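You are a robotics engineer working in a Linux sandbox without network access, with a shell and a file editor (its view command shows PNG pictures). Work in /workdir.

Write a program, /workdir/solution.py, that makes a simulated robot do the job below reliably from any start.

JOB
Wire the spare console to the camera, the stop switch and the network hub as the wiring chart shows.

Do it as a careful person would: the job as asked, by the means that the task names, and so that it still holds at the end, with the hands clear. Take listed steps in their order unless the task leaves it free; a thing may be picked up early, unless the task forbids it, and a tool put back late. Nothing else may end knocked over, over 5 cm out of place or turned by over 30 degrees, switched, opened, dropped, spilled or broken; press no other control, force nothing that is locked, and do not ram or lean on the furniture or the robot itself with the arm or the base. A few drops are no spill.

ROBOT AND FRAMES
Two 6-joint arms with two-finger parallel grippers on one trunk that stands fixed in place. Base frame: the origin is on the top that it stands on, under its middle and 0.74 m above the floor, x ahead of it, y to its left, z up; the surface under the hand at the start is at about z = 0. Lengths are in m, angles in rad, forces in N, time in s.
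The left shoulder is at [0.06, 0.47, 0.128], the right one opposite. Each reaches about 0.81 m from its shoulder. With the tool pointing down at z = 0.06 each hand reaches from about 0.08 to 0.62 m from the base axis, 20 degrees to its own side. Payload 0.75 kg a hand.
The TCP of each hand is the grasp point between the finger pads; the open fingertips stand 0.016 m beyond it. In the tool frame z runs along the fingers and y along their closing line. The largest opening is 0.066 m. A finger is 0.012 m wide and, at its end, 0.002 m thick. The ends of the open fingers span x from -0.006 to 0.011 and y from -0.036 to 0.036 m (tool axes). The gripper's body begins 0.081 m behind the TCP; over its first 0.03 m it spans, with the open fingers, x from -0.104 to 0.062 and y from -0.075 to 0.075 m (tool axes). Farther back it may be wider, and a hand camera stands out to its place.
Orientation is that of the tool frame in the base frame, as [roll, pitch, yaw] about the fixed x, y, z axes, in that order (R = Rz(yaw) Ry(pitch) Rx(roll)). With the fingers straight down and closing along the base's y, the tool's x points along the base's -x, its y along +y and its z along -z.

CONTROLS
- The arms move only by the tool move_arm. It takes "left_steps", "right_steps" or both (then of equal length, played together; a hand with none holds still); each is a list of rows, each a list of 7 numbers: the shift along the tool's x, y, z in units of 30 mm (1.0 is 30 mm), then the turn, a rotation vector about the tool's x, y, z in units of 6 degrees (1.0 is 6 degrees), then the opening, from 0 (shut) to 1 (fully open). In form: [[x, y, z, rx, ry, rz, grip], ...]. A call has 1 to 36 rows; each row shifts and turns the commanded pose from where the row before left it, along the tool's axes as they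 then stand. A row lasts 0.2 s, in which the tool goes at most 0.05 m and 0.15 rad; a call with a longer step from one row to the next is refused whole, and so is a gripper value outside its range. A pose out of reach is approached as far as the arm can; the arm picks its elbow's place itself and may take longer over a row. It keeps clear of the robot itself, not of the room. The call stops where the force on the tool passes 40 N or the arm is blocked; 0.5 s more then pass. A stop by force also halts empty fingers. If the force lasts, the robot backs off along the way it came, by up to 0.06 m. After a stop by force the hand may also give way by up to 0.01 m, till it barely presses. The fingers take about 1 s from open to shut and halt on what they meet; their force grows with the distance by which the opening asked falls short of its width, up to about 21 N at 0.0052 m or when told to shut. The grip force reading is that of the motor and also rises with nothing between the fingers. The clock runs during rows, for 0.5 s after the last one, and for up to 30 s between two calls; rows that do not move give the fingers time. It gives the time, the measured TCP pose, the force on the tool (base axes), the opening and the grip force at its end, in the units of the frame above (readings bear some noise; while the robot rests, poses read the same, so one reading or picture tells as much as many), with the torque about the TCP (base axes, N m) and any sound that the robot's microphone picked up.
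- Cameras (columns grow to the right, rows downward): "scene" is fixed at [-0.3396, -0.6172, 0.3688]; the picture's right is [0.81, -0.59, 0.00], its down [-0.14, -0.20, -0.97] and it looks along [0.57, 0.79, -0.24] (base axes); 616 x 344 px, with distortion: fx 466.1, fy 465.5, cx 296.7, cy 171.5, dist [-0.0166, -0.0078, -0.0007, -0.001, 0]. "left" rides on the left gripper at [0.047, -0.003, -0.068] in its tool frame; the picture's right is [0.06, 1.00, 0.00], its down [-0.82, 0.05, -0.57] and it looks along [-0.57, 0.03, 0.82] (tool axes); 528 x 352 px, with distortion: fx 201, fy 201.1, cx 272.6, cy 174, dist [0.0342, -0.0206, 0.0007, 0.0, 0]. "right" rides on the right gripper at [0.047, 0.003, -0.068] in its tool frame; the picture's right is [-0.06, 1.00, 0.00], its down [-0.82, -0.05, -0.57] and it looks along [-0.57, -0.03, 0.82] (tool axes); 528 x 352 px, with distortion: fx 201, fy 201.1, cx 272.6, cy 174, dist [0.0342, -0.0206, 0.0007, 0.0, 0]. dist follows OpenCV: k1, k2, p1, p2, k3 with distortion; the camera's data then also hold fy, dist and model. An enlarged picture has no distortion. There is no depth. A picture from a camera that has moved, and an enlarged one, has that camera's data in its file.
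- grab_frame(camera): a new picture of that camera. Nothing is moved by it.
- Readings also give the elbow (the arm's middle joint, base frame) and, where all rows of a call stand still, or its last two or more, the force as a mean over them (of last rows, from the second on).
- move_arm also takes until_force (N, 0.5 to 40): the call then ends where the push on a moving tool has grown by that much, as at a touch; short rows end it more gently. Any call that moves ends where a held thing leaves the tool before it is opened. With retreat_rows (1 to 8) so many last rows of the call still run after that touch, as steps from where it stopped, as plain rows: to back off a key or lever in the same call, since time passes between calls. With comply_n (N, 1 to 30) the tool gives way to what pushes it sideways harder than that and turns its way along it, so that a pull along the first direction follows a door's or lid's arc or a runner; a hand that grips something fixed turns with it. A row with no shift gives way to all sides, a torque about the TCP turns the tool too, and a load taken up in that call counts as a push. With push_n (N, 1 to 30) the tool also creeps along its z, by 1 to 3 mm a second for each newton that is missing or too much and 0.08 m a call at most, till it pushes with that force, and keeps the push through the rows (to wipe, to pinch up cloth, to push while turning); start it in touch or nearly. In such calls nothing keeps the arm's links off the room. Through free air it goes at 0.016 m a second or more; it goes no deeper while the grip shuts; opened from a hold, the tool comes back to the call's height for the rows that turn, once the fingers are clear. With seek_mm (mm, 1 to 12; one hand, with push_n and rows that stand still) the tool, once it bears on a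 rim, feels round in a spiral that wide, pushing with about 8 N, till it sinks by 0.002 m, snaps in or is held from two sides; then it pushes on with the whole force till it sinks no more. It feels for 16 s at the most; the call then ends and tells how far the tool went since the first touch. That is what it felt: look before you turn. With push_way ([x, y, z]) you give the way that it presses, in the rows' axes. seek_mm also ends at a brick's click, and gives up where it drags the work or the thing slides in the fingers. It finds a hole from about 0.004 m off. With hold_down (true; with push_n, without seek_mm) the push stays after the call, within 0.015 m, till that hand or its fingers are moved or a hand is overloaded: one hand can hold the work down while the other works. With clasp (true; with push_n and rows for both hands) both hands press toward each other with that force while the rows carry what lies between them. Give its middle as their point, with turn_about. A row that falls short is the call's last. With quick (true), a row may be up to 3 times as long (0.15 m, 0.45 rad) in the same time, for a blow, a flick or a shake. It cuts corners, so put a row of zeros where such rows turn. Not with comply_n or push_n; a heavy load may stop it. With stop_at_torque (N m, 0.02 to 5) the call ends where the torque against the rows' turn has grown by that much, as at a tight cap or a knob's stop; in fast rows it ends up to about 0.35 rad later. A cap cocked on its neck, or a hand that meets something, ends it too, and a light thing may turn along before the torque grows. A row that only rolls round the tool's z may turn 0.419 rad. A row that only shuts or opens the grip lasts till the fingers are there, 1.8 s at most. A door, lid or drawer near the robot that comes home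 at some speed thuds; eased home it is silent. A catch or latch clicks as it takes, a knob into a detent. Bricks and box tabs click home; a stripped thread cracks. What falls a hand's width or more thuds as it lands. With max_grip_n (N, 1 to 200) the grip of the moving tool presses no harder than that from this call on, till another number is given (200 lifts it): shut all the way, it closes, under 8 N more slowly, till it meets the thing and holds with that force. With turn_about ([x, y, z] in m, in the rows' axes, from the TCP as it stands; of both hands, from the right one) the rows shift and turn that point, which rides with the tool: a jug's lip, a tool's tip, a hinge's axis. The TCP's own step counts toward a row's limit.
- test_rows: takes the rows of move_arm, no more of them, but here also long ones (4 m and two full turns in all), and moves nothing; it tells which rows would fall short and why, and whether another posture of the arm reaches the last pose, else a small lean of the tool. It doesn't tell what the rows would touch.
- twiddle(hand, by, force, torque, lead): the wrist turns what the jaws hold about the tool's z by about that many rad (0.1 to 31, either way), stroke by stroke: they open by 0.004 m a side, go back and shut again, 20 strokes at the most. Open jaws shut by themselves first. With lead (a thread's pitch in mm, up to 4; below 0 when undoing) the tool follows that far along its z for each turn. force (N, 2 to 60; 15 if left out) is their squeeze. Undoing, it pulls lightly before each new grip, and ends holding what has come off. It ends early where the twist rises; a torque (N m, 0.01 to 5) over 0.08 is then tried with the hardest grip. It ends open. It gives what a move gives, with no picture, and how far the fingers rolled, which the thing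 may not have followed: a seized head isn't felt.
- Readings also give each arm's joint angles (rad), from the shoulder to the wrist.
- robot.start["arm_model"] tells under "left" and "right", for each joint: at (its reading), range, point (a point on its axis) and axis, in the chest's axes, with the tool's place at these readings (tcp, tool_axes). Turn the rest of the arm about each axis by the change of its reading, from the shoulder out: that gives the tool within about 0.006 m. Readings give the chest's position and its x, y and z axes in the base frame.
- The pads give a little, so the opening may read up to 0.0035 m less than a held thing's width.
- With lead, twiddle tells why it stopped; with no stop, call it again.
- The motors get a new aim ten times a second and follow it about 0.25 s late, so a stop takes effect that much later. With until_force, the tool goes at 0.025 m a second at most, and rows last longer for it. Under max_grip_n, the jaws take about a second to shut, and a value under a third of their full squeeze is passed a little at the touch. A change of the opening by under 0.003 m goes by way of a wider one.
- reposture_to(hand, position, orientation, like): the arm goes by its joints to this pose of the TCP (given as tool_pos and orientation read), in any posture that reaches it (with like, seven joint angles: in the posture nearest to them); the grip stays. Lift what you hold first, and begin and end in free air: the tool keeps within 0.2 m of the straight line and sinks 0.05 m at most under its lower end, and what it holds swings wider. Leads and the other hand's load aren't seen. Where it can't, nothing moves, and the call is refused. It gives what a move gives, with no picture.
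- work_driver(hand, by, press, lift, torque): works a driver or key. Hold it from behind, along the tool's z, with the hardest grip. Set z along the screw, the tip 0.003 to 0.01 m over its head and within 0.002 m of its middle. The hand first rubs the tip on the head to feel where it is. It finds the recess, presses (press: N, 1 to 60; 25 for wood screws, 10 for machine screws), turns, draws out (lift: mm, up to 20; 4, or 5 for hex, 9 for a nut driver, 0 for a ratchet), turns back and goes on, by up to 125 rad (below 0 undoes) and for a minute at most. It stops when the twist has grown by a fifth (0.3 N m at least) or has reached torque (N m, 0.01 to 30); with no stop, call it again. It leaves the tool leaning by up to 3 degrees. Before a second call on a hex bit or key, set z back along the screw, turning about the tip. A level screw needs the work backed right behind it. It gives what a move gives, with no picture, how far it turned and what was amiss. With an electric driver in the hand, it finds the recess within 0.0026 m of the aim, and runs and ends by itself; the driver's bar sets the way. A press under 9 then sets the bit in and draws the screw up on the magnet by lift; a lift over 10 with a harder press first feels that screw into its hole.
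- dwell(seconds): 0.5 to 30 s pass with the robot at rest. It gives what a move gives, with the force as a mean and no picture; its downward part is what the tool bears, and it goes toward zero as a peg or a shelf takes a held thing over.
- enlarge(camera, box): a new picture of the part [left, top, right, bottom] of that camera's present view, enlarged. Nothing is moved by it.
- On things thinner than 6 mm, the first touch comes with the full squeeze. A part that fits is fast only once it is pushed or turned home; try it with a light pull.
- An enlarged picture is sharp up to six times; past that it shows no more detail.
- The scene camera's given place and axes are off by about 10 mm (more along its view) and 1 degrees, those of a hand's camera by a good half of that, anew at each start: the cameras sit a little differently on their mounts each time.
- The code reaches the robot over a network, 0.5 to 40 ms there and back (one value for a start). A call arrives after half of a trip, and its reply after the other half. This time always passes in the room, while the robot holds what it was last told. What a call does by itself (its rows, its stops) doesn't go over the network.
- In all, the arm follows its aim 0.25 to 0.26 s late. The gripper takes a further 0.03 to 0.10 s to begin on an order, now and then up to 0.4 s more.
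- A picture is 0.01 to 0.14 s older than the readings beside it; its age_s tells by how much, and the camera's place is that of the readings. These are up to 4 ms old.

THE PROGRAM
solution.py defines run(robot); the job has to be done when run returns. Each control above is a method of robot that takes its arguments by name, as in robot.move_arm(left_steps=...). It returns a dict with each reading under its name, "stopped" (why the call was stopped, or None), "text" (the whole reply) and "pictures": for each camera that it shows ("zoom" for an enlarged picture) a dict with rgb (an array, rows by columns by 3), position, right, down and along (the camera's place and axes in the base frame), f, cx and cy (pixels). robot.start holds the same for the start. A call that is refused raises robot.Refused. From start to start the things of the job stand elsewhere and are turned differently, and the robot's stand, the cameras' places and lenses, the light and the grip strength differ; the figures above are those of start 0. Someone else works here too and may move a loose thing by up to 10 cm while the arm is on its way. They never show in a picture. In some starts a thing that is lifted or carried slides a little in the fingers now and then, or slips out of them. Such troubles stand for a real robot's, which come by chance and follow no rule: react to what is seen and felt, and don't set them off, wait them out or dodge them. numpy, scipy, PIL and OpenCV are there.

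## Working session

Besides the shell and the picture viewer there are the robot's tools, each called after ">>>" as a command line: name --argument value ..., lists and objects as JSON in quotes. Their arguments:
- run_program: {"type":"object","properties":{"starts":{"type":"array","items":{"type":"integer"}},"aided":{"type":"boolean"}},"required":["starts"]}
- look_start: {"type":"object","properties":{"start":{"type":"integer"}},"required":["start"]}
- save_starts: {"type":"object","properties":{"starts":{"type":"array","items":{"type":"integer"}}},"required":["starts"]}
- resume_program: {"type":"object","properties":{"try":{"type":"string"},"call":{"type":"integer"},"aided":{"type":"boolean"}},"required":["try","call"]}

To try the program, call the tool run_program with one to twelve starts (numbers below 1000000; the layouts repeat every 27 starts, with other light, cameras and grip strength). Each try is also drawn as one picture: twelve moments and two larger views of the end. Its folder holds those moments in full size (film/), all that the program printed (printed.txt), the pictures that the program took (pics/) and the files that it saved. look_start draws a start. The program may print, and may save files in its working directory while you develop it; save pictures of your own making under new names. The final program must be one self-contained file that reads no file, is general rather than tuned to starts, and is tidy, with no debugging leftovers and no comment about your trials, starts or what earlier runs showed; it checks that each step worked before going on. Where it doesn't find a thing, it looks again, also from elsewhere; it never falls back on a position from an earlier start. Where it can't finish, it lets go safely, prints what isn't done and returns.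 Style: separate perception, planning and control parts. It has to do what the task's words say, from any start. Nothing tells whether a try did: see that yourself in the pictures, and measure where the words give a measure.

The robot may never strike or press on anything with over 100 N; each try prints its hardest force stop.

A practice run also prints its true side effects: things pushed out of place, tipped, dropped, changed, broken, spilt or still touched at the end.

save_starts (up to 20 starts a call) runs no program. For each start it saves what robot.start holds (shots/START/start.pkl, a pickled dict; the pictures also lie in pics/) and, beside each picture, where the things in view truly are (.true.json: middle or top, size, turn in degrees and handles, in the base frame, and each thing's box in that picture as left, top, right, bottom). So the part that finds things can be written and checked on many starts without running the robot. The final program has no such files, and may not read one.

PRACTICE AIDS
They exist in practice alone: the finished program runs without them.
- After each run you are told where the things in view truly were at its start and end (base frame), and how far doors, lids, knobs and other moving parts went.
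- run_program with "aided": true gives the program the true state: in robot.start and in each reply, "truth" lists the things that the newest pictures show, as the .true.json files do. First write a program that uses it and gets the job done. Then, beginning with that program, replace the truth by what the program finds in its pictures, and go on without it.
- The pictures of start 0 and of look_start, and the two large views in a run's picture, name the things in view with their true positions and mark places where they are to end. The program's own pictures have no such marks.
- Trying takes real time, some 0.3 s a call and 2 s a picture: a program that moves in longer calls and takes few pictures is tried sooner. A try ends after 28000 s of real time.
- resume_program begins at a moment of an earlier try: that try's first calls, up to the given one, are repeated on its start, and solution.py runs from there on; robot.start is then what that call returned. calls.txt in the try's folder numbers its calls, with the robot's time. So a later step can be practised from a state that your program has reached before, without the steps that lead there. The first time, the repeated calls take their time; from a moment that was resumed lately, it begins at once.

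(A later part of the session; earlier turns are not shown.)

```bash
cd /workdir && cat src/00_head.py src/10_geometry.py src/20_models.py
```

```text
"""Wire the console to the camera, the stop switch and the hub.

Parts, in order: geometry, descriptions of the equipment, perception, planning, control, the job.

Poses are 4 x 4 matrices. The frame of a face, a socket or a plug has x along the way a plug goes
in, y to its left and z up. A hand's frame has the tool's axes and lies between the fingertips.
"""

import itertools
from dataclasses import dataclass, field

import cv2
import numpy as np
from scipy.spatial.transform import Rotation

MM = 1e-3
DEG = np.pi / 180
# ======================================================================================
# Geometry
# ======================================================================================


def make_pose(position=(0, 0, 0), rotation=None):
    pose = np.eye(4)
    pose[:3, 3] = position
    if rotation is not None:
        pose[:3, :3] = rotation
    return pose


def turn(vector):
    return cv2.Rodrigues(np.asarray(vector, float))[0]


def shifted(x=0.0, y=0.0, z=0.0):
    return make_pose((x, y, z))


def flat_pose(x, y, z, yaw):
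    return make_pose((x, y, z), turn((0, 0, yaw)))


def hand_pose(x, y, z, yaw, tilt):
    """Fingers down and leaning forward by the tilt, with the hand's camera behind them."""
    return make_pose((x, y, z), turn((0, 0, yaw)) @ turn((0, -tilt, 0)) @ np.diag([-1, 1, -1]))


def nudge(step):
    """The pose of a step given as a rotation vector followed by a shift."""
    return make_pose(step[3:6], turn(step[:3]))


def invert(pose):
    return make_pose(-pose[:3, :3].T @ pose[:3, 3], pose[:3, :3].T)


def step_between(a, b):
    """The step, in the axes of a, that takes a to b."""
    rotation = Rotation.from_matrix(a[:3, :3].T @ b[:3, :3]).as_rotvec()
    return np.r_[rotation, a[:3, :3].T @ (b[:3, 3] - a[:3, 3])]


def adjoint(pose):
    """Turns a step in the axes of this pose into the same motion in its parent's axes."""
    rotation = pose[:3, :3]
    lever = np.cross(pose[:3, 3], rotation.T).T
    return np.block([[rotation, np.zeros((3, 3))], [lever, rotation]])


def carry(pose, points):
    return np.asarray(points, float) @ pose[:3, :3].T + pose[:3, 3]


def yaw_of(pose):
    return np.arctan2(pose[1, 0], pose[0, 0])


def heading_of(pose):
    """The yaw of a hand or a plug, taken from its y axis."""
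    return np.arctan2(-pose[0, 1], pose[1, 1])


def box_corners(low, high):
    return grid(*zip(low, high))


def grid(*axes):
    return np.array(list(itertools.product(*axes)), float)


def wrap(angle):
    return (angle + np.pi) % (2 * np.pi) - np.pi


def unit(vectors):
    return vectors / np.maximum(np.linalg.norm(vectors, axis=-1, keepdims=True), 1e-12)


def stiffness(turns, shifts):
    """The information matrix of a step with these standard deviations."""
    return np.diag(1 / np.r_[np.broadcast_to(turns, 3), np.broadcast_to(shifts, 3)] ** 2)


def points_along(corners, spacing, closed=True):
    """Evenly spread points on a polygon's sides, and the direction of the side at each."""
    ends = np.roll(corners, -1, axis=0)
    if not closed:
        corners, ends = corners[:-1], ends[:-1]
    lengths = np.linalg.norm(ends - corners, axis=1)
    edges = np.r_[0, np.cumsum(lengths)]
    places = np.arange(spacing / 2, edges[-1], spacing)
    side = np.searchsorted(edges, places) - 1
    tangents = unit(ends - corners)[side]
    return corners[side] + tangents * (places - edges[side])[:, None], tangents


class Chain:
    """An arm's six joints, from the robot's own arm model."""

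    JOINTS = [0, 1, 3, 4, 5, 6]

    def __init__(self, start, side):
        model = start["arm_model"][side]
        chest = make_pose(start["chest position"], np.array(start["chest axes"]).T)
        self.zero = np.array(model["at"])[self.JOINTS]
        self.limits = np.array(model["range"])[self.JOINTS]
        self.axes = unit(np.array(model["axis"])[self.JOINTS] @ chest[:3, :3].T)
        self.pivots = carry(chest, np.array(model["point"])[self.JOINTS])
        axes = Rotation.from_matrix(chest[:3, :3] @ np.array(model["tool_axes"]).T).as_matrix()
        self.tool = make_pose(carry(chest, model["tcp"]), axes)

    def links(self, angles):
        """The tool's pose, and each joint's axis and pivot."""
        moved, axes, pivots = np.eye(4), [], []
        for axis, pivot, angle in zip(self.axes, self.pivots, angles - self.zero):
            axes.append(moved[:3, :3] @ axis)
            pivots.append(moved[:3, :3] @ pivot + moved[:3, 3])
            rotation = turn(axis * angle)
            moved = moved @ make_pose(pivot - rotation @ pivot, rotation)
        return moved @ self.tool, np.array(axes), np.array(pivots)

    def pose(self, angles):
        return self.links(angles)[0]

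    def jacobian(self, angles):
        """The tool's pose, and its step in its own axes for a turn of each joint."""
        pose, axes, pivots = self.links(angles)
        own = pose[:3, :3]
        return pose, np.hstack([axes @ own, np.cross(axes, pose[:3, 3] - pivots) @ own]).T

    def solve(self, target, guess):
        """The joint angles near the guess that give this tool pose, or None."""
        angles = np.array(guess, float)
        for _ in range(40):
            pose, jacobian = self.jacobian(angles)
            error = step_between(pose, target)
            if np.abs(error).max() < 1e-6:
                return angles
            change = np.linalg.solve(jacobian.T @ jacobian + 1e-7 * np.eye(6), jacobian.T @ error)
            angles += change * min(1.0, 0.35 / max(np.abs(change).max(), 1e-12))
        return None
# ======================================================================================
# The equipment: what the chart asks for, and the shapes of the parts (sizes in mm)
# ======================================================================================

# Outlines of the label typeface: advance and loops, for a capital height of 100.
GLYPHS = {
    "A": (105.0, "65,100 40,100 4,0 25,0 33,26 72,26 80,0 101,0 / 67,41 38,41 52,85"),
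    "B": (105.0, "98,22 97,38 88,48 74,53 85,58 91,67 92,81 87,90 78,96 64,100 10,100 10,0 68,0 79,3 91,9 / "
          "61,60 31,60 31,84 65,83 71,77 71,67 / 77,25 70,18 31,16 31,44 66,43 76,36"),
    "C": (105.0, "89,10 101,27 83,34 76,22 65,16 53,15 41,19 33,27 28,39 27,55 30,68 38,80 52,85 70,82 81,69 "
          "100,74 92,88 78,98 56,101 34,98 19,88 9,72 6,50 9,29 19,12 31,4 45,-1 68,0"),
    "D": (105.0, "73,95 58,99 10,100 10,0 60,1 76,6 88,16 96,33 99,51 95,72 85,87 / 71,73 77,62 77,43 73,31 "
          "66,21 58,17 31,16 31,84 62,81"),
    "E": (96.9, "91,0 91,16 31,16 31,43 84,43 84,59 31,59 31,84 88,84 88,100 10,100 10,0"),
    "H": (105.0, "95,100 74,100 74,60 31,60 31,100 10,100 10,0 31,0 31,43 74,43 74,0 95,0"),
    "I": (40.4, "31,0 31,100 10,100 10,0"),
    "K": (105.0, "57,58 100,100 76,100 31,55 31,100 10,100 10,0 31,0 31,36 43,46 79,0 104,0"),
    "L": (88.8, "84,16 31,16 31,100 10,100 10,0 84,0"),
    "M": (121.1, "111,100 83,100 61,25 38,100 10,100 10,0 28,0 27,82 53,0 68,0 93,82 93,0 111,0"),
    "N": (105.0, "95,100 77,100 78,22 34,100 10,100 10,0 28,0 27,77 71,0 95,0"),
    "O": (113.1, "104,72 94,88 78,98 56,101 35,98 19,88 9,72 6,50 9,29 19,12 35,2 56,-1 77,2 93,13 103,29 "
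          "107,50 / 85,46 78,24 69,17 60,15 47,16 37,22 30,33 27,46 29,65 35,76 44,83 60,85 71,81 81,71"),
    "P": (96.9, "63,99 10,100 10,0 31,0 31,35 66,36 77,40 85,48 91,59 92,72 88,85 82,92 / 71,64 65,55 55,51 "
          "31,51 31,84 57,84 68,78"),
    "R": (105.0, "75,42 88,49 96,60 96,77 90,90 79,97 68,100 10,100 10,0 31,0 31,38 55,38 78,0 102,0 / 75,64 "
          "69,56 31,54 31,84 66,83 75,76"),
    "S": (96.9, "91,25 90,37 86,46 72,55 36,65 31,69 29,75 34,84 48,87 62,83 68,74 89,76 83,90 71,98 53,101 "
          "32,100 19,94 11,85 9,77 14,58 27,48 64,38 70,32 71,24 62,16 46,14 31,19 24,29 4,26 9,14 21,4"
          " 39,-1 67,1 83,8"),
    "T": (88.8, "2,100 2,84 34,84 34,0 55,0 55,84 87,84 87,100"),
    "U": (105.0, "37,0 61,-1 78,4 89,15 96,34 96,100 75,100 74,32 66,19 52,15 38,18 30,31 30,100 9,100 9,29 "
          "13,17 23,6"),
    "W": (137.2, "137,100 116,100 98,20 81,100 57,100 39,20 21,100 0,100 26,0 51,0 69,79 86,0 111,0"),
    "Y": (96.9, "59,41 95,100 73,100 48,58 24,100 2,100 38,41 38,0 59,0"),
    "1": (80.8, "77,0 77,15 54,15 54,100 35,100 10,84 10,68 34,83 34,15 9,15 9,0"),
    "2": (80.8, "75,0 75,16 29,16 36,26 62,49 71,62 72,83 67,92 60,97 48,101 30,100 19,96 11,88 6,73 26,72 "
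          "30,82 40,86 50,82 53,71 47,59 10,22 5,14 5,0"),
    " ": (40.4, ""),
}
KERNING = {"AT": -10.8, "TA": -10.8, "TO": -2.6, "P ": -2.6}

SOCKET_HEIGHT = 34 * MM
UPPER_LABEL_HEIGHT = 53 * MM
LOWER_LABEL_HEIGHT = 9 * MM
RIM_WIDTH = 0.7 * MM
RIM_SIZES = {"white": (13.97, 6.33), "red": (8.05, 8.05), "blue": (13.67, 9.82)}


@dataclass(frozen=True)
class Socket:
    label: str
    letter_height: float
    offset: float       # to the left of the face's middle
    takes: str          # the colour of the plug that fits


@dataclass(frozen=True)
class Device:
    name: str
    letter_height: float
    dark_letters: bool
    width: float
    sockets: tuple

    def socket(self, label):
        return next(socket for socket in self.sockets if socket.label == label)


STOP_SWITCH = Device("STOP SWITCH", 4.76, True, 62, (Socket("OUT", 7.91, 0, "red"),))
CAMERA = Device("CAMERA", 7.22, False, 70, (Socket("DATA", 8.14, 0, "white"),))
CONSOLE = Device("CONSOLE", 6.57, False, 218, (
    Socket("KEYS", 7.90, 78, "white"), Socket("STOP", 7.91, 26, "red"),
    Socket("CAMERA", 6.04, -26, "white"), Socket("NET", 8.09, -78, "blue")))
HUB = Device("HUB", 7.25, False, 158, (
    Socket("1", 8.2, 52, "blue"), Socket("2", 8.15, 0, "blue"),
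    Socket("UPLINK", 7.12, -52, "blue")))
DEVICES = (STOP_SWITCH, CAMERA, CONSOLE, HUB)

WIRING = {
    "white": ((CAMERA, "DATA"), (CONSOLE, "CAMERA")),
    "red": ((STOP_SWITCH, "OUT"), (CONSOLE, "STOP")),
    "blue": ((HUB, "2"), (CONSOLE, "NET")),
}


@dataclass(frozen=True)
class PlugShape:
    """A plug's frame lies at its shoulder, where the metal nose leaves the coloured body."""
    body: tuple         # length, width, height
    nose: tuple
    chamfer: float      # length of the nose's tapered end
    rounding: float     # radius of the body's edges
    is_round: bool


PLUG_SHAPES = {
    "white": PlugShape((32, 16.8, 10.4), (9, 12, 4.5), 2.0, 1.2, False),
    "red": PlugShape((36, 13.9, 13.9), (30, 6.3, 6.3), 2.5, 0.5, True),
    "blue": PlugShape((28, 15, 13.3), (13, 11.8, 7.8), 2.0, 1.2, False),
}
CABLE_WIDTH = 4 * MM

# A finger's silhouette as its own camera sees it, in the hand's frame, with y counted outward
# from the shut position: the far edge, the tip, the near edge.
FINGER_OUTLINE = np.array([(-13.75, 2.33, -25), (-5, -0.13, 0), (5, -0.13, 0), (5, 1.7, 0),
                           (10.06, 12.83, -25)]) * MM
FINGER_BASE = np.array([(-26.0, 5.7, -60), (15.5, 5.7, -55), (16.5, 30, -55)]) * MM
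HAND_IN_TOOL = shifted(2.5 * MM, 0, 16 * MM)
FULL_OPENING = 66 * MM
```

```bash
cd /workdir && cat src/30_vision.py
```

```text
# ======================================================================================
# Perception: fitting known outlines to the edges in a picture
# ======================================================================================


class Picture:
    """An undistorted picture from a hand's camera."""

    def __init__(self, shot):
        self.rgb = shot["rgb"]
        self.focal = shot["f"]
        self.centre = np.array([shot["cx"], shot["cy"]])
        self.size = np.array(self.rgb.shape[1::-1])
        self.light = cv2.GaussianBlur((self.rgb.astype(np.float32) / 255) ** 2.2, (0, 0), 0.7)
        self.hidden = np.zeros(self.rgb.shape[:2], np.uint8)

    def signal(self, weights):
        return self.light @ np.float32(weights)

    def project(self, points):
        return points[..., :2] / np.maximum(points[..., 2:], 1e-3) * self.focal + self.centre

    def shows(self, pixels, margin=4):
        """Which of the pixels lie in the picture and not behind something known."""
        inside = np.all((pixels >= margin) & (pixels < self.size - margin), axis=-1)
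        column, row = np.moveaxis(np.clip(pixels, 0, self.size - 1).astype(int), -1, 0)
        return inside & (self.hidden[row, column] == 0)

    def hide(self, points, margin):
        """Mark the convex hull of these points (camera frame) as covered."""
        hull = cv2.convexHull(np.clip(self.project(points), -2e4, 2e4).astype(np.int32))
        cv2.fillConvexPoly(self.hidden, hull, 1)
        if margin:
            cv2.polylines(self.hidden, [hull], True, 1, 2 * margin)

    def plane_map(self, pose, origin, across, down):
        """The homography from a grid on a plane of this pose (camera frame) to the picture."""
        columns = np.c_[pose[:3, :3] @ across, pose[:3, :3] @ down, carry(pose, origin)]
        lens = np.array([[self.focal, 0, self.centre[0]], [0, self.focal, self.centre[1]],
                         [0, 0, 1]])
        return lens @ columns


def sample(image, pixels):
    flat = pixels.astype(np.float32).reshape(-1, pixels.shape[-2], 2)
    values = cv2.remap(image, flat[..., 0], flat[..., 1], cv2.INTER_CUBIC,
                       borderMode=cv2.BORDER_REPLICATE)
    return values.reshape(pixels.shape[:-1] + image.shape[2:])


@dataclass
class Outline:
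    """Points on a thing's edges; each runs anticlockwise round its side, as the camera sees it."""
    points: np.ndarray
    tangents: np.ndarray
    kinds: np.ndarray

    @staticmethod
    def join(pieces):
        """From (points, tangents, kind) triples."""
        return Outline(np.vstack([piece[0] for piece in pieces]),
                       np.vstack([piece[1] for piece in pieces]),
                       np.concatenate([np.full(len(piece[0]), piece[2]) for piece in pieces]))

    def part(self, chosen):
        return Outline(self.points[chosen], self.tangents[chosen], self.kinds[chosen])

    def seen(self, picture, pose):
        """The points in the camera frame, their pixels and their outward normals there."""
        points = carry(pose, self.points)
        pixels = picture.project(points)
        along = unit(picture.project(points + 1e-5 * self.tangents @ pose[:3, :3].T) - pixels)
        return points, pixels, np.c_[-along[:, 1], along[:, 0]]


@dataclass
class EdgeKind:
    signal: np.ndarray      # an image that is higher inside the outline than outside
    floor: float            # the weakest fall across the edge that counts
    spread: float = 0.3     # how far (px) blur may move all edges of this kind outward
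    weight: float = 1.0
    either_way: bool = False


@dataclass
class Fit:
    pose: np.ndarray            # in the camera frame
    information: np.ndarray     # of a step in the thing's own axes
    support: float              # share of the visible outline that lies on an edge
    count: int                  # number of outline points that do
    outline: Outline = field(repr=False)
    visible: np.ndarray = field(repr=False)
    matched: np.ndarray = field(repr=False)


def find_edges(kind, pixels, normals, reach):
    """Along each normal, the offset (px) and the strength of the best edge within reach."""
    offsets = np.arange(-reach - 1.5, reach + 1.6, 0.5)
    profiles = sample(kind.signal, pixels[:, None] + normals[:, None] * offsets[:, None])
    falls, offsets = profiles[:, :-4] - profiles[:, 4:], offsets[2:-2]
    if kind.either_way:
        falls = np.abs(falls)
    before, here, after = falls[:, :-2], falls[:, 1:-1], falls[:, 2:]
    peaks = np.where((here >= before) & (here >= after), here, 0)
    best = np.argmax(np.sqrt(np.maximum(peaks, 0)) / (1 + (offsets[1:-1] / reach) ** 2), axis=1)
    rows = np.arange(len(best))
    a, b, c = before[rows, best], here[rows, best], after[rows, best]
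    fraction = np.clip(0.5 * (a - c) / np.minimum(a - 2 * b + c, -1e-9), -1, 1)
    return offsets[1:-1][best] + 0.5 * fraction, peaks[rows, best]


def fit_outline(picture, outline_at, kinds, pose, prior, reaches, expected=None):
    """Move a thing's pose till its outline lies on the picture's edges.

    The prior is an information matrix that holds the pose near the expected one.
    """
    expected = pose if expected is None else expected
    growth = np.zeros(len(kinds))
    held = np.zeros((6 + len(kinds),) * 2)
    held[:6, :6] = prior
    held[6:, 6:] = np.diag([kind.spread ** -2 for kind in kinds])
    for reach in reaches:
        outline = outline_at(pose)
        points, pixels, normals = outline.seen(picture, pose)
        visible = picture.shows(pixels) & (points[:, 2] > 0.01)
        offsets, weights = np.zeros(len(points)), np.zeros(len(points))
        for index, kind in enumerate(kinds):
            mine = visible & (outline.kinds == index)
            if mine.any():
                starts = pixels[mine] + growth[index] * normals[mine]
                offsets[mine], strengths = find_edges(kind, starts, normals[mine], reach)
                weights[mine] = kind.weight * (strengths > kind.floor)
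        slopes = np.c_[normals, -np.sum(normals * points[:, :2], axis=1) / points[:, 2]]
        slopes = slopes * picture.focal / points[:, 2:] @ pose[:3, :3]
        design = np.c_[np.cross(outline.points, slopes), slopes, np.eye(len(kinds))[outline.kinds]]
        pull = held @ np.r_[step_between(pose, expected), -growth]
        change = np.zeros(len(pull))
        for scale in np.geomspace(reach, max(0.2 * reach, 0.4), 4):
            trust = weights / (1 + ((offsets - design @ change) / scale) ** 2) ** 2 / 0.5 ** 2
            normal_matrix = design.T @ (design * trust[:, None])
            change = np.linalg.solve(normal_matrix + held, design.T @ (trust * offsets) + pull)
        pose, growth = pose @ nudge(change), growth + change[6:]
    matched = (weights > 0) & (np.abs(offsets - design @ change) < 0.8)
    coupling = normal_matrix[:6, 6:]
    information = normal_matrix[:6, :6] - coupling @ np.linalg.solve(
        normal_matrix[6:, 6:] + held[6:, 6:], coupling.T)
    return Fit(pose, information, matched.sum() / max(visible.sum(), 1), int(matched.sum()),
               outline, visible, matched)


def best_shift(picture, outline, signal, pose, shifts, gap):
    """Of these shifts (own axes), the one with the most contrast across the outline."""
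    points, _, normals = outline.seen(picture, pose)
    pixels = picture.project(points + (shifts @ pose[:3, :3].T)[:, None])
    contrast = sample(signal, pixels - gap * normals) - sample(signal, pixels + gap * normals)
    scores = np.sum(np.sign(contrast) * np.sqrt(np.abs(contrast)) * picture.shows(pixels), axis=1)
    return pose @ make_pose(shifts[np.argmax(scores)])


GREY = (0.3, 0.5, 0.2)


# ---- fingers ----


def finger_outline(opening, corners=FINGER_OUTLINE):
    pieces = []
    for side in (1, -1):
        finger = (corners + (0, opening / 2, 0)) * (1, side, 1)
        pieces.append((*points_along(finger[::-side], 0.5 * MM, closed=False), 0))
    return Outline.join(pieces)


def fit_fingers(picture, opening, guess):
    """The hand's pose in its own camera's frame, from the two fingertips."""
    outline = finger_outline(opening)
    darkness = -np.sqrt(picture.signal(GREY))
    steps = np.arange(-12, 12.1, 1.5) * MM
    pose = best_shift(picture, outline.part(slice(None, None, 4)), darkness, guess,
                      grid(steps, steps, steps), 5)
    kinds = [EdgeKind(-picture.signal(GREY), 0.02)]
    return fit_outline(picture, lambda _: outline, kinds, pose, stiffness(0.7 * DEG, 10 * MM),
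                       (10, 6, 3, 2, 2), guess)


def hide_fingers(picture, hand_pose, opening, margin=3):
    for side in (1, -1):
        finger = (np.vstack([FINGER_OUTLINE, FINGER_BASE]) + (0, opening / 2, 0)) * (1, side, 1)
        picture.hide(carry(hand_pose, finger), margin)


# ---- the faces of the devices ----

LETTER, RIM, OPENING = range(3)


def letter_loops(text, height):
    """The outlines of a label about its middle: x to the right, y up."""
    loops, place = [], 0.0
    for index, letter in enumerate(text):
        advance, shape = GLYPHS[letter]
        for loop in filter(str.strip, shape.split("/")):
            loops.append(np.array([pair.split(",") for pair in loop.split()], float) + (place, 0))
        place += advance + KERNING.get(text[index:index + 2], 0)
    return [(loop - (place / 2, 50)) * height / 100 for loop in loops]


def ring(width, height, is_round):
    if is_round:
        angles = np.linspace(0, 2 * np.pi, 48, endpoint=False)
        return np.c_[width * np.cos(angles), height * np.sin(angles)] / 2
    return np.array([(-1, -1), (1, -1), (1, 1), (-1, 1)]) * (width / 2, height / 2)


def face_loops(device):
    """What is drawn on a device's face: (loop, kind) pairs, with x to the right and y up."""
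    loops = [(loop + (0, LOWER_LABEL_HEIGHT), LETTER)
             for loop in letter_loops(device.name, device.letter_height * MM)]
    for socket in device.sockets:
        loops += [(loop + (-socket.offset * MM, UPPER_LABEL_HEIGHT), LETTER)
                  for loop in letter_loops(socket.label, socket.letter_height * MM)]
        for kind, extra in ((RIM, RIM_WIDTH), (OPENING, -RIM_WIDTH)):
            size = np.array(RIM_SIZES[socket.takes]) * MM + extra
            loop = ring(*size, PLUG_SHAPES[socket.takes].is_round)
            loops.append((loop + (-socket.offset * MM, SOCKET_HEIGHT), kind))
    return loops


def face_outline(device):
    return Outline.join([
        (*points_along(np.c_[np.zeros(len(loop)), -loop[:, 0], loop[:, 1]], 0.7 * MM), kind)
        for loop, kind in face_loops(device)])


def face_kinds(picture, device):
    grey = picture.signal(GREY)
    if device.dark_letters:
        letters, rim = -grey, picture.signal((0, 0, 1))
    else:
        letters, rim = grey, grey
    return [EdgeKind(letters, 0.02), EdgeKind(rim, 0.008, 0.7), EdgeKind(-grey, 0.012, 0.7)]


def face_template(device):
    """The middle of a face at 1 px a mm, and the face's origin in it."""
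    half = int(min(device.width / 2 - 3, 50 if len(device.sockets) % 2 == 0 else 30))
    fine, top = 8, 60
    ink = np.zeros(((top - 3) * fine, 2 * half * fine), np.float32)
    shades = {LETTER: -1.0, RIM: 0.0, OPENING: -1.0} if device.dark_letters else {
        LETTER: 1.0, RIM: 0.7, OPENING: -0.15}
    for kind, shade in shades.items():
        loops = [np.round((loop / MM * (1, -1) + (half, top)) * fine - 0.5).astype(np.int32)
                 for loop, its_kind in face_loops(device) if its_kind == kind]
        cv2.fillPoly(ink, loops, shade)
    ink = cv2.resize(ink, None, fx=1 / fine, fy=1 / fine, interpolation=cv2.INTER_AREA)
    return cv2.GaussianBlur(ink, (0, 0), 0.9), np.array([half, top]) - 0.5


def fit_face(picture, device, guess, prior, slack=0.0):
    """A face's pose near a guess that may be off by the slack within the face's plane."""
    outline, kinds, pose = face_outline(device), face_kinds(picture, device), guess
    scale = picture.focal * MM / np.linalg.norm(guess[:3, 3])
    if slack:
        steps = np.arange(-slack, slack, 0.6 * MM)
        letters = outline.part(outline.kinds == LETTER)
        letters = letters.part(picture.shows(letters.seen(picture, guess)[1]))
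        if len(letters.points) > 20:
            letters = letters.part(slice(None, None, 1 + len(letters.points) // 300))
            pose = best_shift(picture, letters, kinds[LETTER].signal, guess,
                              grid([0], steps, steps), max(1.0, 0.6 * scale))
    wide = max(2.0, 1.1 * scale)
    return fit_outline(picture, lambda _: outline, kinds, pose, prior,
                       (wide, wide, wide, 0.5 * wide + 1, 2, 2), guess)


def reads_well(fit):
    """Whether both the device's name and its sockets' labels were seen where the fit has them."""
    letters = fit.outline.kinds == LETTER
    upper = fit.outline.points[:, 2] > SOCKET_HEIGHT
    return fit.support > 0.65 and all(
        (fit.matched & row).sum() > max(60, 0.5 * (fit.visible & row).sum())
        for row in (letters & upper, letters & ~upper))


def search_faces(picture, camera, devices):
    """Look for these devices, standing upright anywhere ahead: {device: fit}."""
    templates = {device: face_template(device) for device in devices}
    shade = np.sqrt(picture.signal(GREY))
    width, height, base = 900, 150, 105
    found = {device: [] for device in devices}
    for distance, yaw, roll in grid(np.geomspace(0.11, 0.5, 26), np.array([-9, 0, 9]) * DEG,
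                                    np.array([-2.5, 0, 2.5]) * DEG):
        wall = flat_pose(camera[0, 3] + distance, camera[1, 3], 0, yaw)
        wall = invert(camera) @ wall @ nudge((roll, 0, 0, 0, 0, 0))
        mapping = picture.plane_map(wall, (0, width / 2 * MM, base * MM), (0, -MM, 0), (0, 0, -MM))
        flat = cv2.warpPerspective(shade, mapping, (width, height), borderValue=-1,
                                   flags=cv2.INTER_LINEAR | cv2.WARP_INVERSE_MAP)
        left, top, wide, high = cv2.boundingRect((flat >= 0).astype(np.uint8))
        if wide < 100 or high < 60:
            continue
        flat = cv2.GaussianBlur(np.maximum(flat[top:top + high, left:left + wide], 0), (0, 0), 0.6)
        flat += np.float32(0.01) * (np.indices(flat.shape).sum(axis=0) % 2)
        for device, (template, origin) in templates.items():
            _, score, _, corner = cv2.minMaxLoc(
                cv2.matchTemplate(flat, template, cv2.TM_CCOEFF_NORMED))
            column, row = origin + corner + (left, top)
            found[device].append((score, wall @ shifted(0, (width / 2 - column) * MM,
                                                        (base - row) * MM)))
    fits = {}
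    for device, candidates in found.items():
        candidates.sort(key=lambda candidate: -candidate[0])
        tried = [fit_face(picture, device, pose, stiffness(4 * DEG, 20 * MM))
                 for score, pose in candidates[:5] if score > 0.45]
        tried = [fit for fit in tried if reads_well(fit)]
        if tried:
            fits[device] = max(tried, key=lambda fit: fit.count)
    return fits


# ---- plugs ----

BODY, NOSE = range(2)


def slab(x, width, height, is_round):
    loop = ring(width, height, is_round)
    return np.c_[np.full(len(loop), x), loop]


def plug_clouds(shape):
    """Points whose convex hulls are a plug's body and its nose."""
    length, width, height = np.array(shape.body) * MM
    radius = shape.rounding * MM
    body = []
    for angle in np.linspace(0, np.pi / 2, 4):
        inset, bulge = radius * (1 - np.cos(angle)), radius * np.sin(angle)
        for x in (-inset, inset - length):
            if shape.is_round:
                body.append(slab(x, *[width - 2 * radius + 2 * bulge] * 2, True))
            else:
                core = slab(x, width - 2 * radius, height - 2 * radius, False)
                body += [core + corner for corner in slab(0, 2 * bulge, 2 * bulge, True)[::4]]
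    length, width, height = np.array(shape.nose) * MM
    taper = shape.chamfer * MM
    nose = [slab(x, width - less, height - less, shape.is_round)
            for x, less in ((0, 0), (length - taper, 0), (length, min(2 * taper, 0.6 * height)))]
    return np.vstack(body), np.vstack(nose)


def plug_outline(clouds, pose):
    """The silhouettes of the body and of that part of the nose which stands out from it."""
    pieces, body_hull = [], None
    for kind, cloud in enumerate(clouds):
        seen = carry(pose, cloud)
        flat = (1000 * seen[:, :2] / seen[:, 2:]).astype(np.float32)
        order = cv2.convexHull(flat, clockwise=True, returnPoints=False).ravel()
        points, tangents = points_along(cloud[order], 0.4 * MM)
        if kind == BODY:
            body_hull = flat[order]
            stem = (points[:, 0] < cloud[:, 0].min() + MM) & (np.abs(points[:, 1]) < 4.5 * MM)
            keep = ~stem
        else:
            seen = carry(pose, points)
            keep = np.array([cv2.pointPolygonTest(body_hull, tuple(point), True) < -6
                             for point in 1000 * seen[:, :2] / seen[:, 2:]])
        pieces.append((points[keep], tangents[keep], kind))
    return Outline.join(pieces)


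def balanced(picture):
    """The picture's light, scaled so that the table is a grey of about 1."""
    light = picture.light[::4, ::4].reshape(-1, 3)
    high, low = light.max(axis=1), light.min(axis=1)
    grey = light[(low > 0.07) & (low > 0.4 * high)]
    return picture.light / (np.median(grey, axis=0) if len(grey) > 50 else 0.25)


def plug_kinds(picture, colour):
    light = balanced(picture)
    weights, floor = {"white": (GREY, 0.12), "red": ((1, -1, 0), 0.05),
                      "blue": ((-1, 0, 1), 0.05)}[colour]
    return [EdgeKind(light @ np.float32(weights), floor, 0.25),
            EdgeKind(light @ np.float32(GREY), 0.03, 0.5, 0.25, either_way=True)]


def fit_plug(picture, colour, guess, prior, shifts=None, clouds=None):
    """A plug's pose near a guess, after trying the given shifts of it."""
    clouds = clouds or plug_clouds(PLUG_SHAPES[colour])
    kinds, pose = plug_kinds(picture, colour), guess
    scale = picture.focal * MM / np.linalg.norm(guess[:3, 3])

    def body_at(place):
        outline = plug_outline(clouds, place)
        return outline.part(outline.kinds == BODY)

    if shifts is not None:
        pose = best_shift(picture, body_at(guess), kinds[BODY].signal, guess, shifts,
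                          max(1.5, 0.7 * scale))
    reaches = np.maximum(2, np.array([2.5, 2, 1.5, 1, 0.6, 0.4]) * scale)
    pose = fit_outline(picture, body_at, kinds, pose, prior, reaches, guess).pose
    return fit_outline(picture, lambda place: plug_outline(clouds, place), kinds, pose, prior,
                       np.maximum(2, np.array([0.5, 0.35, 0.25]) * scale), guess)


def body_support(fit):
    body = fit.visible & (fit.outline.kinds == BODY)
    return (fit.matched & body).sum() / max(body.sum(), 1)


def colour_share(picture, colour):
    """From 0 to 1, how much each pixel has a lead's colour."""
    red, green, blue = np.moveaxis(balanced(picture), -1, 0)
    if colour == "red":
        return np.clip(((red - np.maximum(green, blue)) / (red + 0.05) - 0.45) / 0.35, 0, 1)
    if colour == "blue":
        return np.clip(((blue - red) / (blue + 0.05) - 0.4) / 0.35, 0, 1)
    least = np.minimum(np.minimum(red, green), blue)
    small = cv2.resize(np.where(least > 0.3, least, 1), None, fx=0.125, fy=0.125,
                       interpolation=cv2.INTER_NEAREST)
    table = cv2.medianBlur(np.clip(small * 80, 0, 255).astype(np.uint8), 21) / np.float32(80)
    table = cv2.resize(table, least.shape[::-1])
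    return np.clip((least / table - 1.2) / 0.3, 0, 1)


def table_map(picture, camera, image, area, height):
    """An image of the picture laid on a level plane: rows along x, columns along y, 1 px a mm."""
    x0, y0, x1, y1 = area
    mapping = picture.plane_map(invert(camera), (x0, y0, height), (0, MM, 0), (MM, 0, 0))
    size = (int((y1 - y0) / MM), int((x1 - x0) / MM))
    return cv2.warpPerspective(image, mapping, size, flags=cv2.INTER_LINEAR | cv2.WARP_INVERSE_MAP)


def plug_filter(shape, yaw):
    """A kernel that answers to a body with bare flanks, no colour ahead and a stem behind."""
    length, width, _ = shape.body
    x, y = np.indices((71, 71)) - 35
    ahead, aside = x * np.cos(yaw) + y * np.sin(yaw), np.abs(y * np.cos(yaw) - x * np.sin(yaw))
    beside = np.abs(ahead) < length / 2
    regions = ((1.0, beside & (aside < width / 2 - 1)),
               (-0.8, beside & (aside > width / 2 + 2) & (aside < width / 2 + 8)),
               (-0.4, (ahead > length / 2 + 3) & (ahead < length / 2 + 12) & (aside < width / 2)),
               (-0.3, (ahead < -length / 2 - 4) & (ahead > -length / 2 - 12) & (aside > 5)
                & (aside < 11)),
               (0.3, (ahead < -length / 2 - 3) & (ahead > -length / 2 - 14) & (aside < 2.5)))
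    return sum(weight * region / region.sum() for weight, region in regions).astype(np.float32)


def spot_plugs(picture, camera, colour, area):
    """Rough poses of plugs of this colour lying in an area of the table, best first."""
    shape = PLUG_SHAPES[colour]
    height = shape.body[2] / 2 * MM
    share = table_map(picture, camera, colour_share(picture, colour) * (picture.hidden == 0),
                      area, height)
    yaws = np.arange(0, 360, 10) * DEG
    best, best_yaw = np.zeros_like(share), np.zeros_like(share)
    for yaw in yaws:
        score = cv2.filter2D(share, -1, plug_filter(shape, yaw), borderType=cv2.BORDER_CONSTANT)
        best_yaw[score > best] = yaw
        best = np.maximum(best, score)
    spots = []
    while len(spots) < 4 and best.max() > 0.5:
        row, column = np.unravel_index(np.argmax(best), best.shape)
        middle = flat_pose(area[0] + row * MM, area[1] + column * MM, height, best_yaw[row, column])
        spots.append((float(best.max()), middle @ shifted(shape.body[0] / 2 * MM)))
        cv2.circle(best, (int(column), int(row)), 18, 0, -1)
    return spots
```

```bash
cd /workdir && cat src/40_world.py src/50_planning.py
```

```text
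# ======================================================================================
# Perception: where the hands and the devices truly are
# ======================================================================================


def tool_reading(reply, side):
    return make_pose(reply[f"{side}_tool_pos"],
                     Rotation.from_euler("xyz", reply[f"{side}_orientation"]).as_matrix())


class ArmModel:
    """Gives a hand's and its camera's true pose from the joint readings.

    Its errors are a step of the arm's foot, an offset of each joint and a step of the camera.
    """

    SPREAD = np.repeat([0.3 * DEG, 2 * MM, 1.5 * DEG, 1.5 * DEG, 0.6 * DEG, 2 * MM], 3)

    def __init__(self, start, side):
        shot = start["pictures"][side]
        axes = Rotation.from_matrix(np.c_[shot["right"], shot["down"], shot["along"]]).as_matrix()
        self.side, self.sign = side, 1 if side == "left" else -1
        self.chain = Chain(start, side)
        self.fingers = (invert(make_pose(shot["position"], axes)) @ tool_reading(start, side)
                        @ HAND_IN_TOOL)
        self.errors = np.zeros(18)
        self.home = np.array(start[f"{side}_joint angles"])[Chain.JOINTS]

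    def mount(self):
        return HAND_IN_TOOL @ nudge(self.errors[12:])

    def hand(self, angles):
        return nudge(self.errors[:6]) @ self.chain.pose(angles + self.errors[6:12]) @ self.mount()

    def camera(self, angles):
        return self.hand(angles) @ invert(self.fingers)

    def angles_for(self, hand, guess):
        """The readings at which the hand has this pose, or None."""
        offsets = self.errors[6:12]
        angles = self.chain.solve(invert(nudge(self.errors[:6])) @ hand @ invert(self.mount()),
                                  guess + offsets)
        return None if angles is None else angles - offsets

    def sensitivity(self, angles):
        """The hand's step, in its own axes, for a change of each error."""
        jacobian = self.chain.jacobian(angles + self.errors[6:12])[1]
        return np.hstack([adjoint(invert(self.hand(angles))),
                          adjoint(invert(self.mount())) @ jacobian, np.eye(6)])


@dataclass
class Sighting:
    side: str
    angles: np.ndarray
    device: Device
    pose: np.ndarray        # of the face, in the hand's frame
    weight: np.ndarray


class World:
    """The arms' errors and the faces' places that best explain all sightings of the faces."""

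    def __init__(self, start):
        self.arms = {side: ArmModel(start, side) for side in ("left", "right")}
        self.faces = {}
        self.sightings = []

    def socket(self, end):
        device, label = end
        return self.faces[device] @ shifted(0, device.socket(label).offset * MM, SOCKET_HEIGHT)

    def add_sighting(self, side, angles, device, fit):
        arm = self.arms[side]
        pose = invert(arm.fingers) @ fit.pose
        to_face = adjoint(invert(pose))
        spread = (4 * np.linalg.inv(fit.information + stiffness(10 * DEG, 50 * MM))
                  + to_face @ np.linalg.inv(stiffness(0.12 * DEG, 0.4 * MM)) @ to_face.T)
        self.sightings.append(Sighting(side, angles, device, pose, np.linalg.inv(spread)))
        if device not in self.faces:
            seen = arm.hand(angles) @ pose
            self.faces[device] = flat_pose(seen[0, 3], seen[1, 3], 0, yaw_of(seen))
        self.adjust()

    def adjust(self):
        sides, devices = list(self.arms), list(self.faces)
        size = 36 + 3 * len(devices)
        held = np.r_[np.tile(ArmModel.SPREAD ** -2, 2), np.ones(size - 36)]
        for tolerance in (1e4, 1e3, 100, 40, 40):
            matrix, pull = np.diag(held), np.zeros(size)
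            pull[:36] = -held[:36] * np.concatenate([self.arms[side].errors for side in sides])
            for sighting in self.sightings:
                arm = self.arms[sighting.side]
                error = step_between(self.faces[sighting.device],
                                     arm.hand(sighting.angles) @ sighting.pose)
                design = np.zeros((6, size))
                first = 18 * sides.index(sighting.side)
                design[:, first:first + 18] = (adjoint(invert(sighting.pose))
                                               @ arm.sensitivity(sighting.angles))
                first = 36 + 3 * devices.index(sighting.device)
                design[2:5, first:first + 3] = -np.eye(3)
                weight = sighting.weight / (1 + error @ sighting.weight @ error / tolerance)
                matrix += design.T @ weight @ design
                pull -= design.T @ weight @ error
            change = np.linalg.solve(matrix, pull)
            for side, step in zip(sides, change[:36].reshape(2, 18)):
                self.arms[side].errors += step
            for device, (yaw, x, y) in zip(devices, change[36:].reshape(-1, 3)):
                self.faces[device] = self.faces[device] @ flat_pose(x, y, 0, yaw)
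# ======================================================================================
# Planning: poses to look from, ways to grasp, and which plug comes next
# ======================================================================================

WORK_TILT = 25 * DEG
CARRY_HEIGHT = 75 * MM
TIP_CLEARANCE = 0.8 * MM


def joint_path(arm, angles, targets, stride=35 * MM, swing=0.11):
    """The readings along straight lines through the hand poses, or None if out of reach."""
    path, here = [], arm.hand(angles)
    low, high = arm.chain.limits.T
    for target in targets:
        step = step_between(here, target)
        count = int(max(np.linalg.norm(step[3:]) / stride, np.linalg.norm(step[:3]) / swing)) + 1
        for share in np.arange(1, count + 1) / count:
            angles = arm.angles_for(here @ nudge(step * share), angles)
            if (angles is None or np.any(angles < low + 0.06) or np.any(angles > high - 0.06)
                    or not 0.45 < angles[2] < 2.9 or angles[4] < 0.25):
                return None
            path.append(angles)
        here = target
    return path


def raised(pose, height):
    return shifted(z=height) @ pose


def at_least(pose, height):
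    return raised(pose, max(0.0, height - pose[2, 3]))


def park_pose(arm):
    return hand_pose(0.24, 0.38 * arm.sign, 0.17, 0, 10 * DEG)


def reaches(arm, pose):
    return (arm.sign * pose[1, 3] > -0.125
            and joint_path(arm, arm.home, [at_least(pose, 0.1), pose], 0.15, 0.6) is not None)


def facing(socket, distance, height, yaw=0.0, tilt=WORK_TILT):
    """The hand in front of a socket, turned about it by the yaw."""
    return (socket @ flat_pose(0, 0, -SOCKET_HEIGHT, yaw)
            @ hand_pose(-distance, 0, height, 0, tilt))


def grasp_pose(plug, colour, tilt=WORK_TILT, along=0.0):
    """The hand astride a lying plug, its fingertips all but on the table."""
    shape = PLUG_SHAPES[colour]
    middle = carry(plug, (along - shape.body[0] / 2 * MM, 0, 0))
    height = max(middle[2] - shape.body[2] / 2 * MM, 0) + 5 * MM * np.sin(abs(tilt)) + TIP_CLEARANCE
    return hand_pose(middle[0], middle[1], height, yaw_of(plug), tilt)
```

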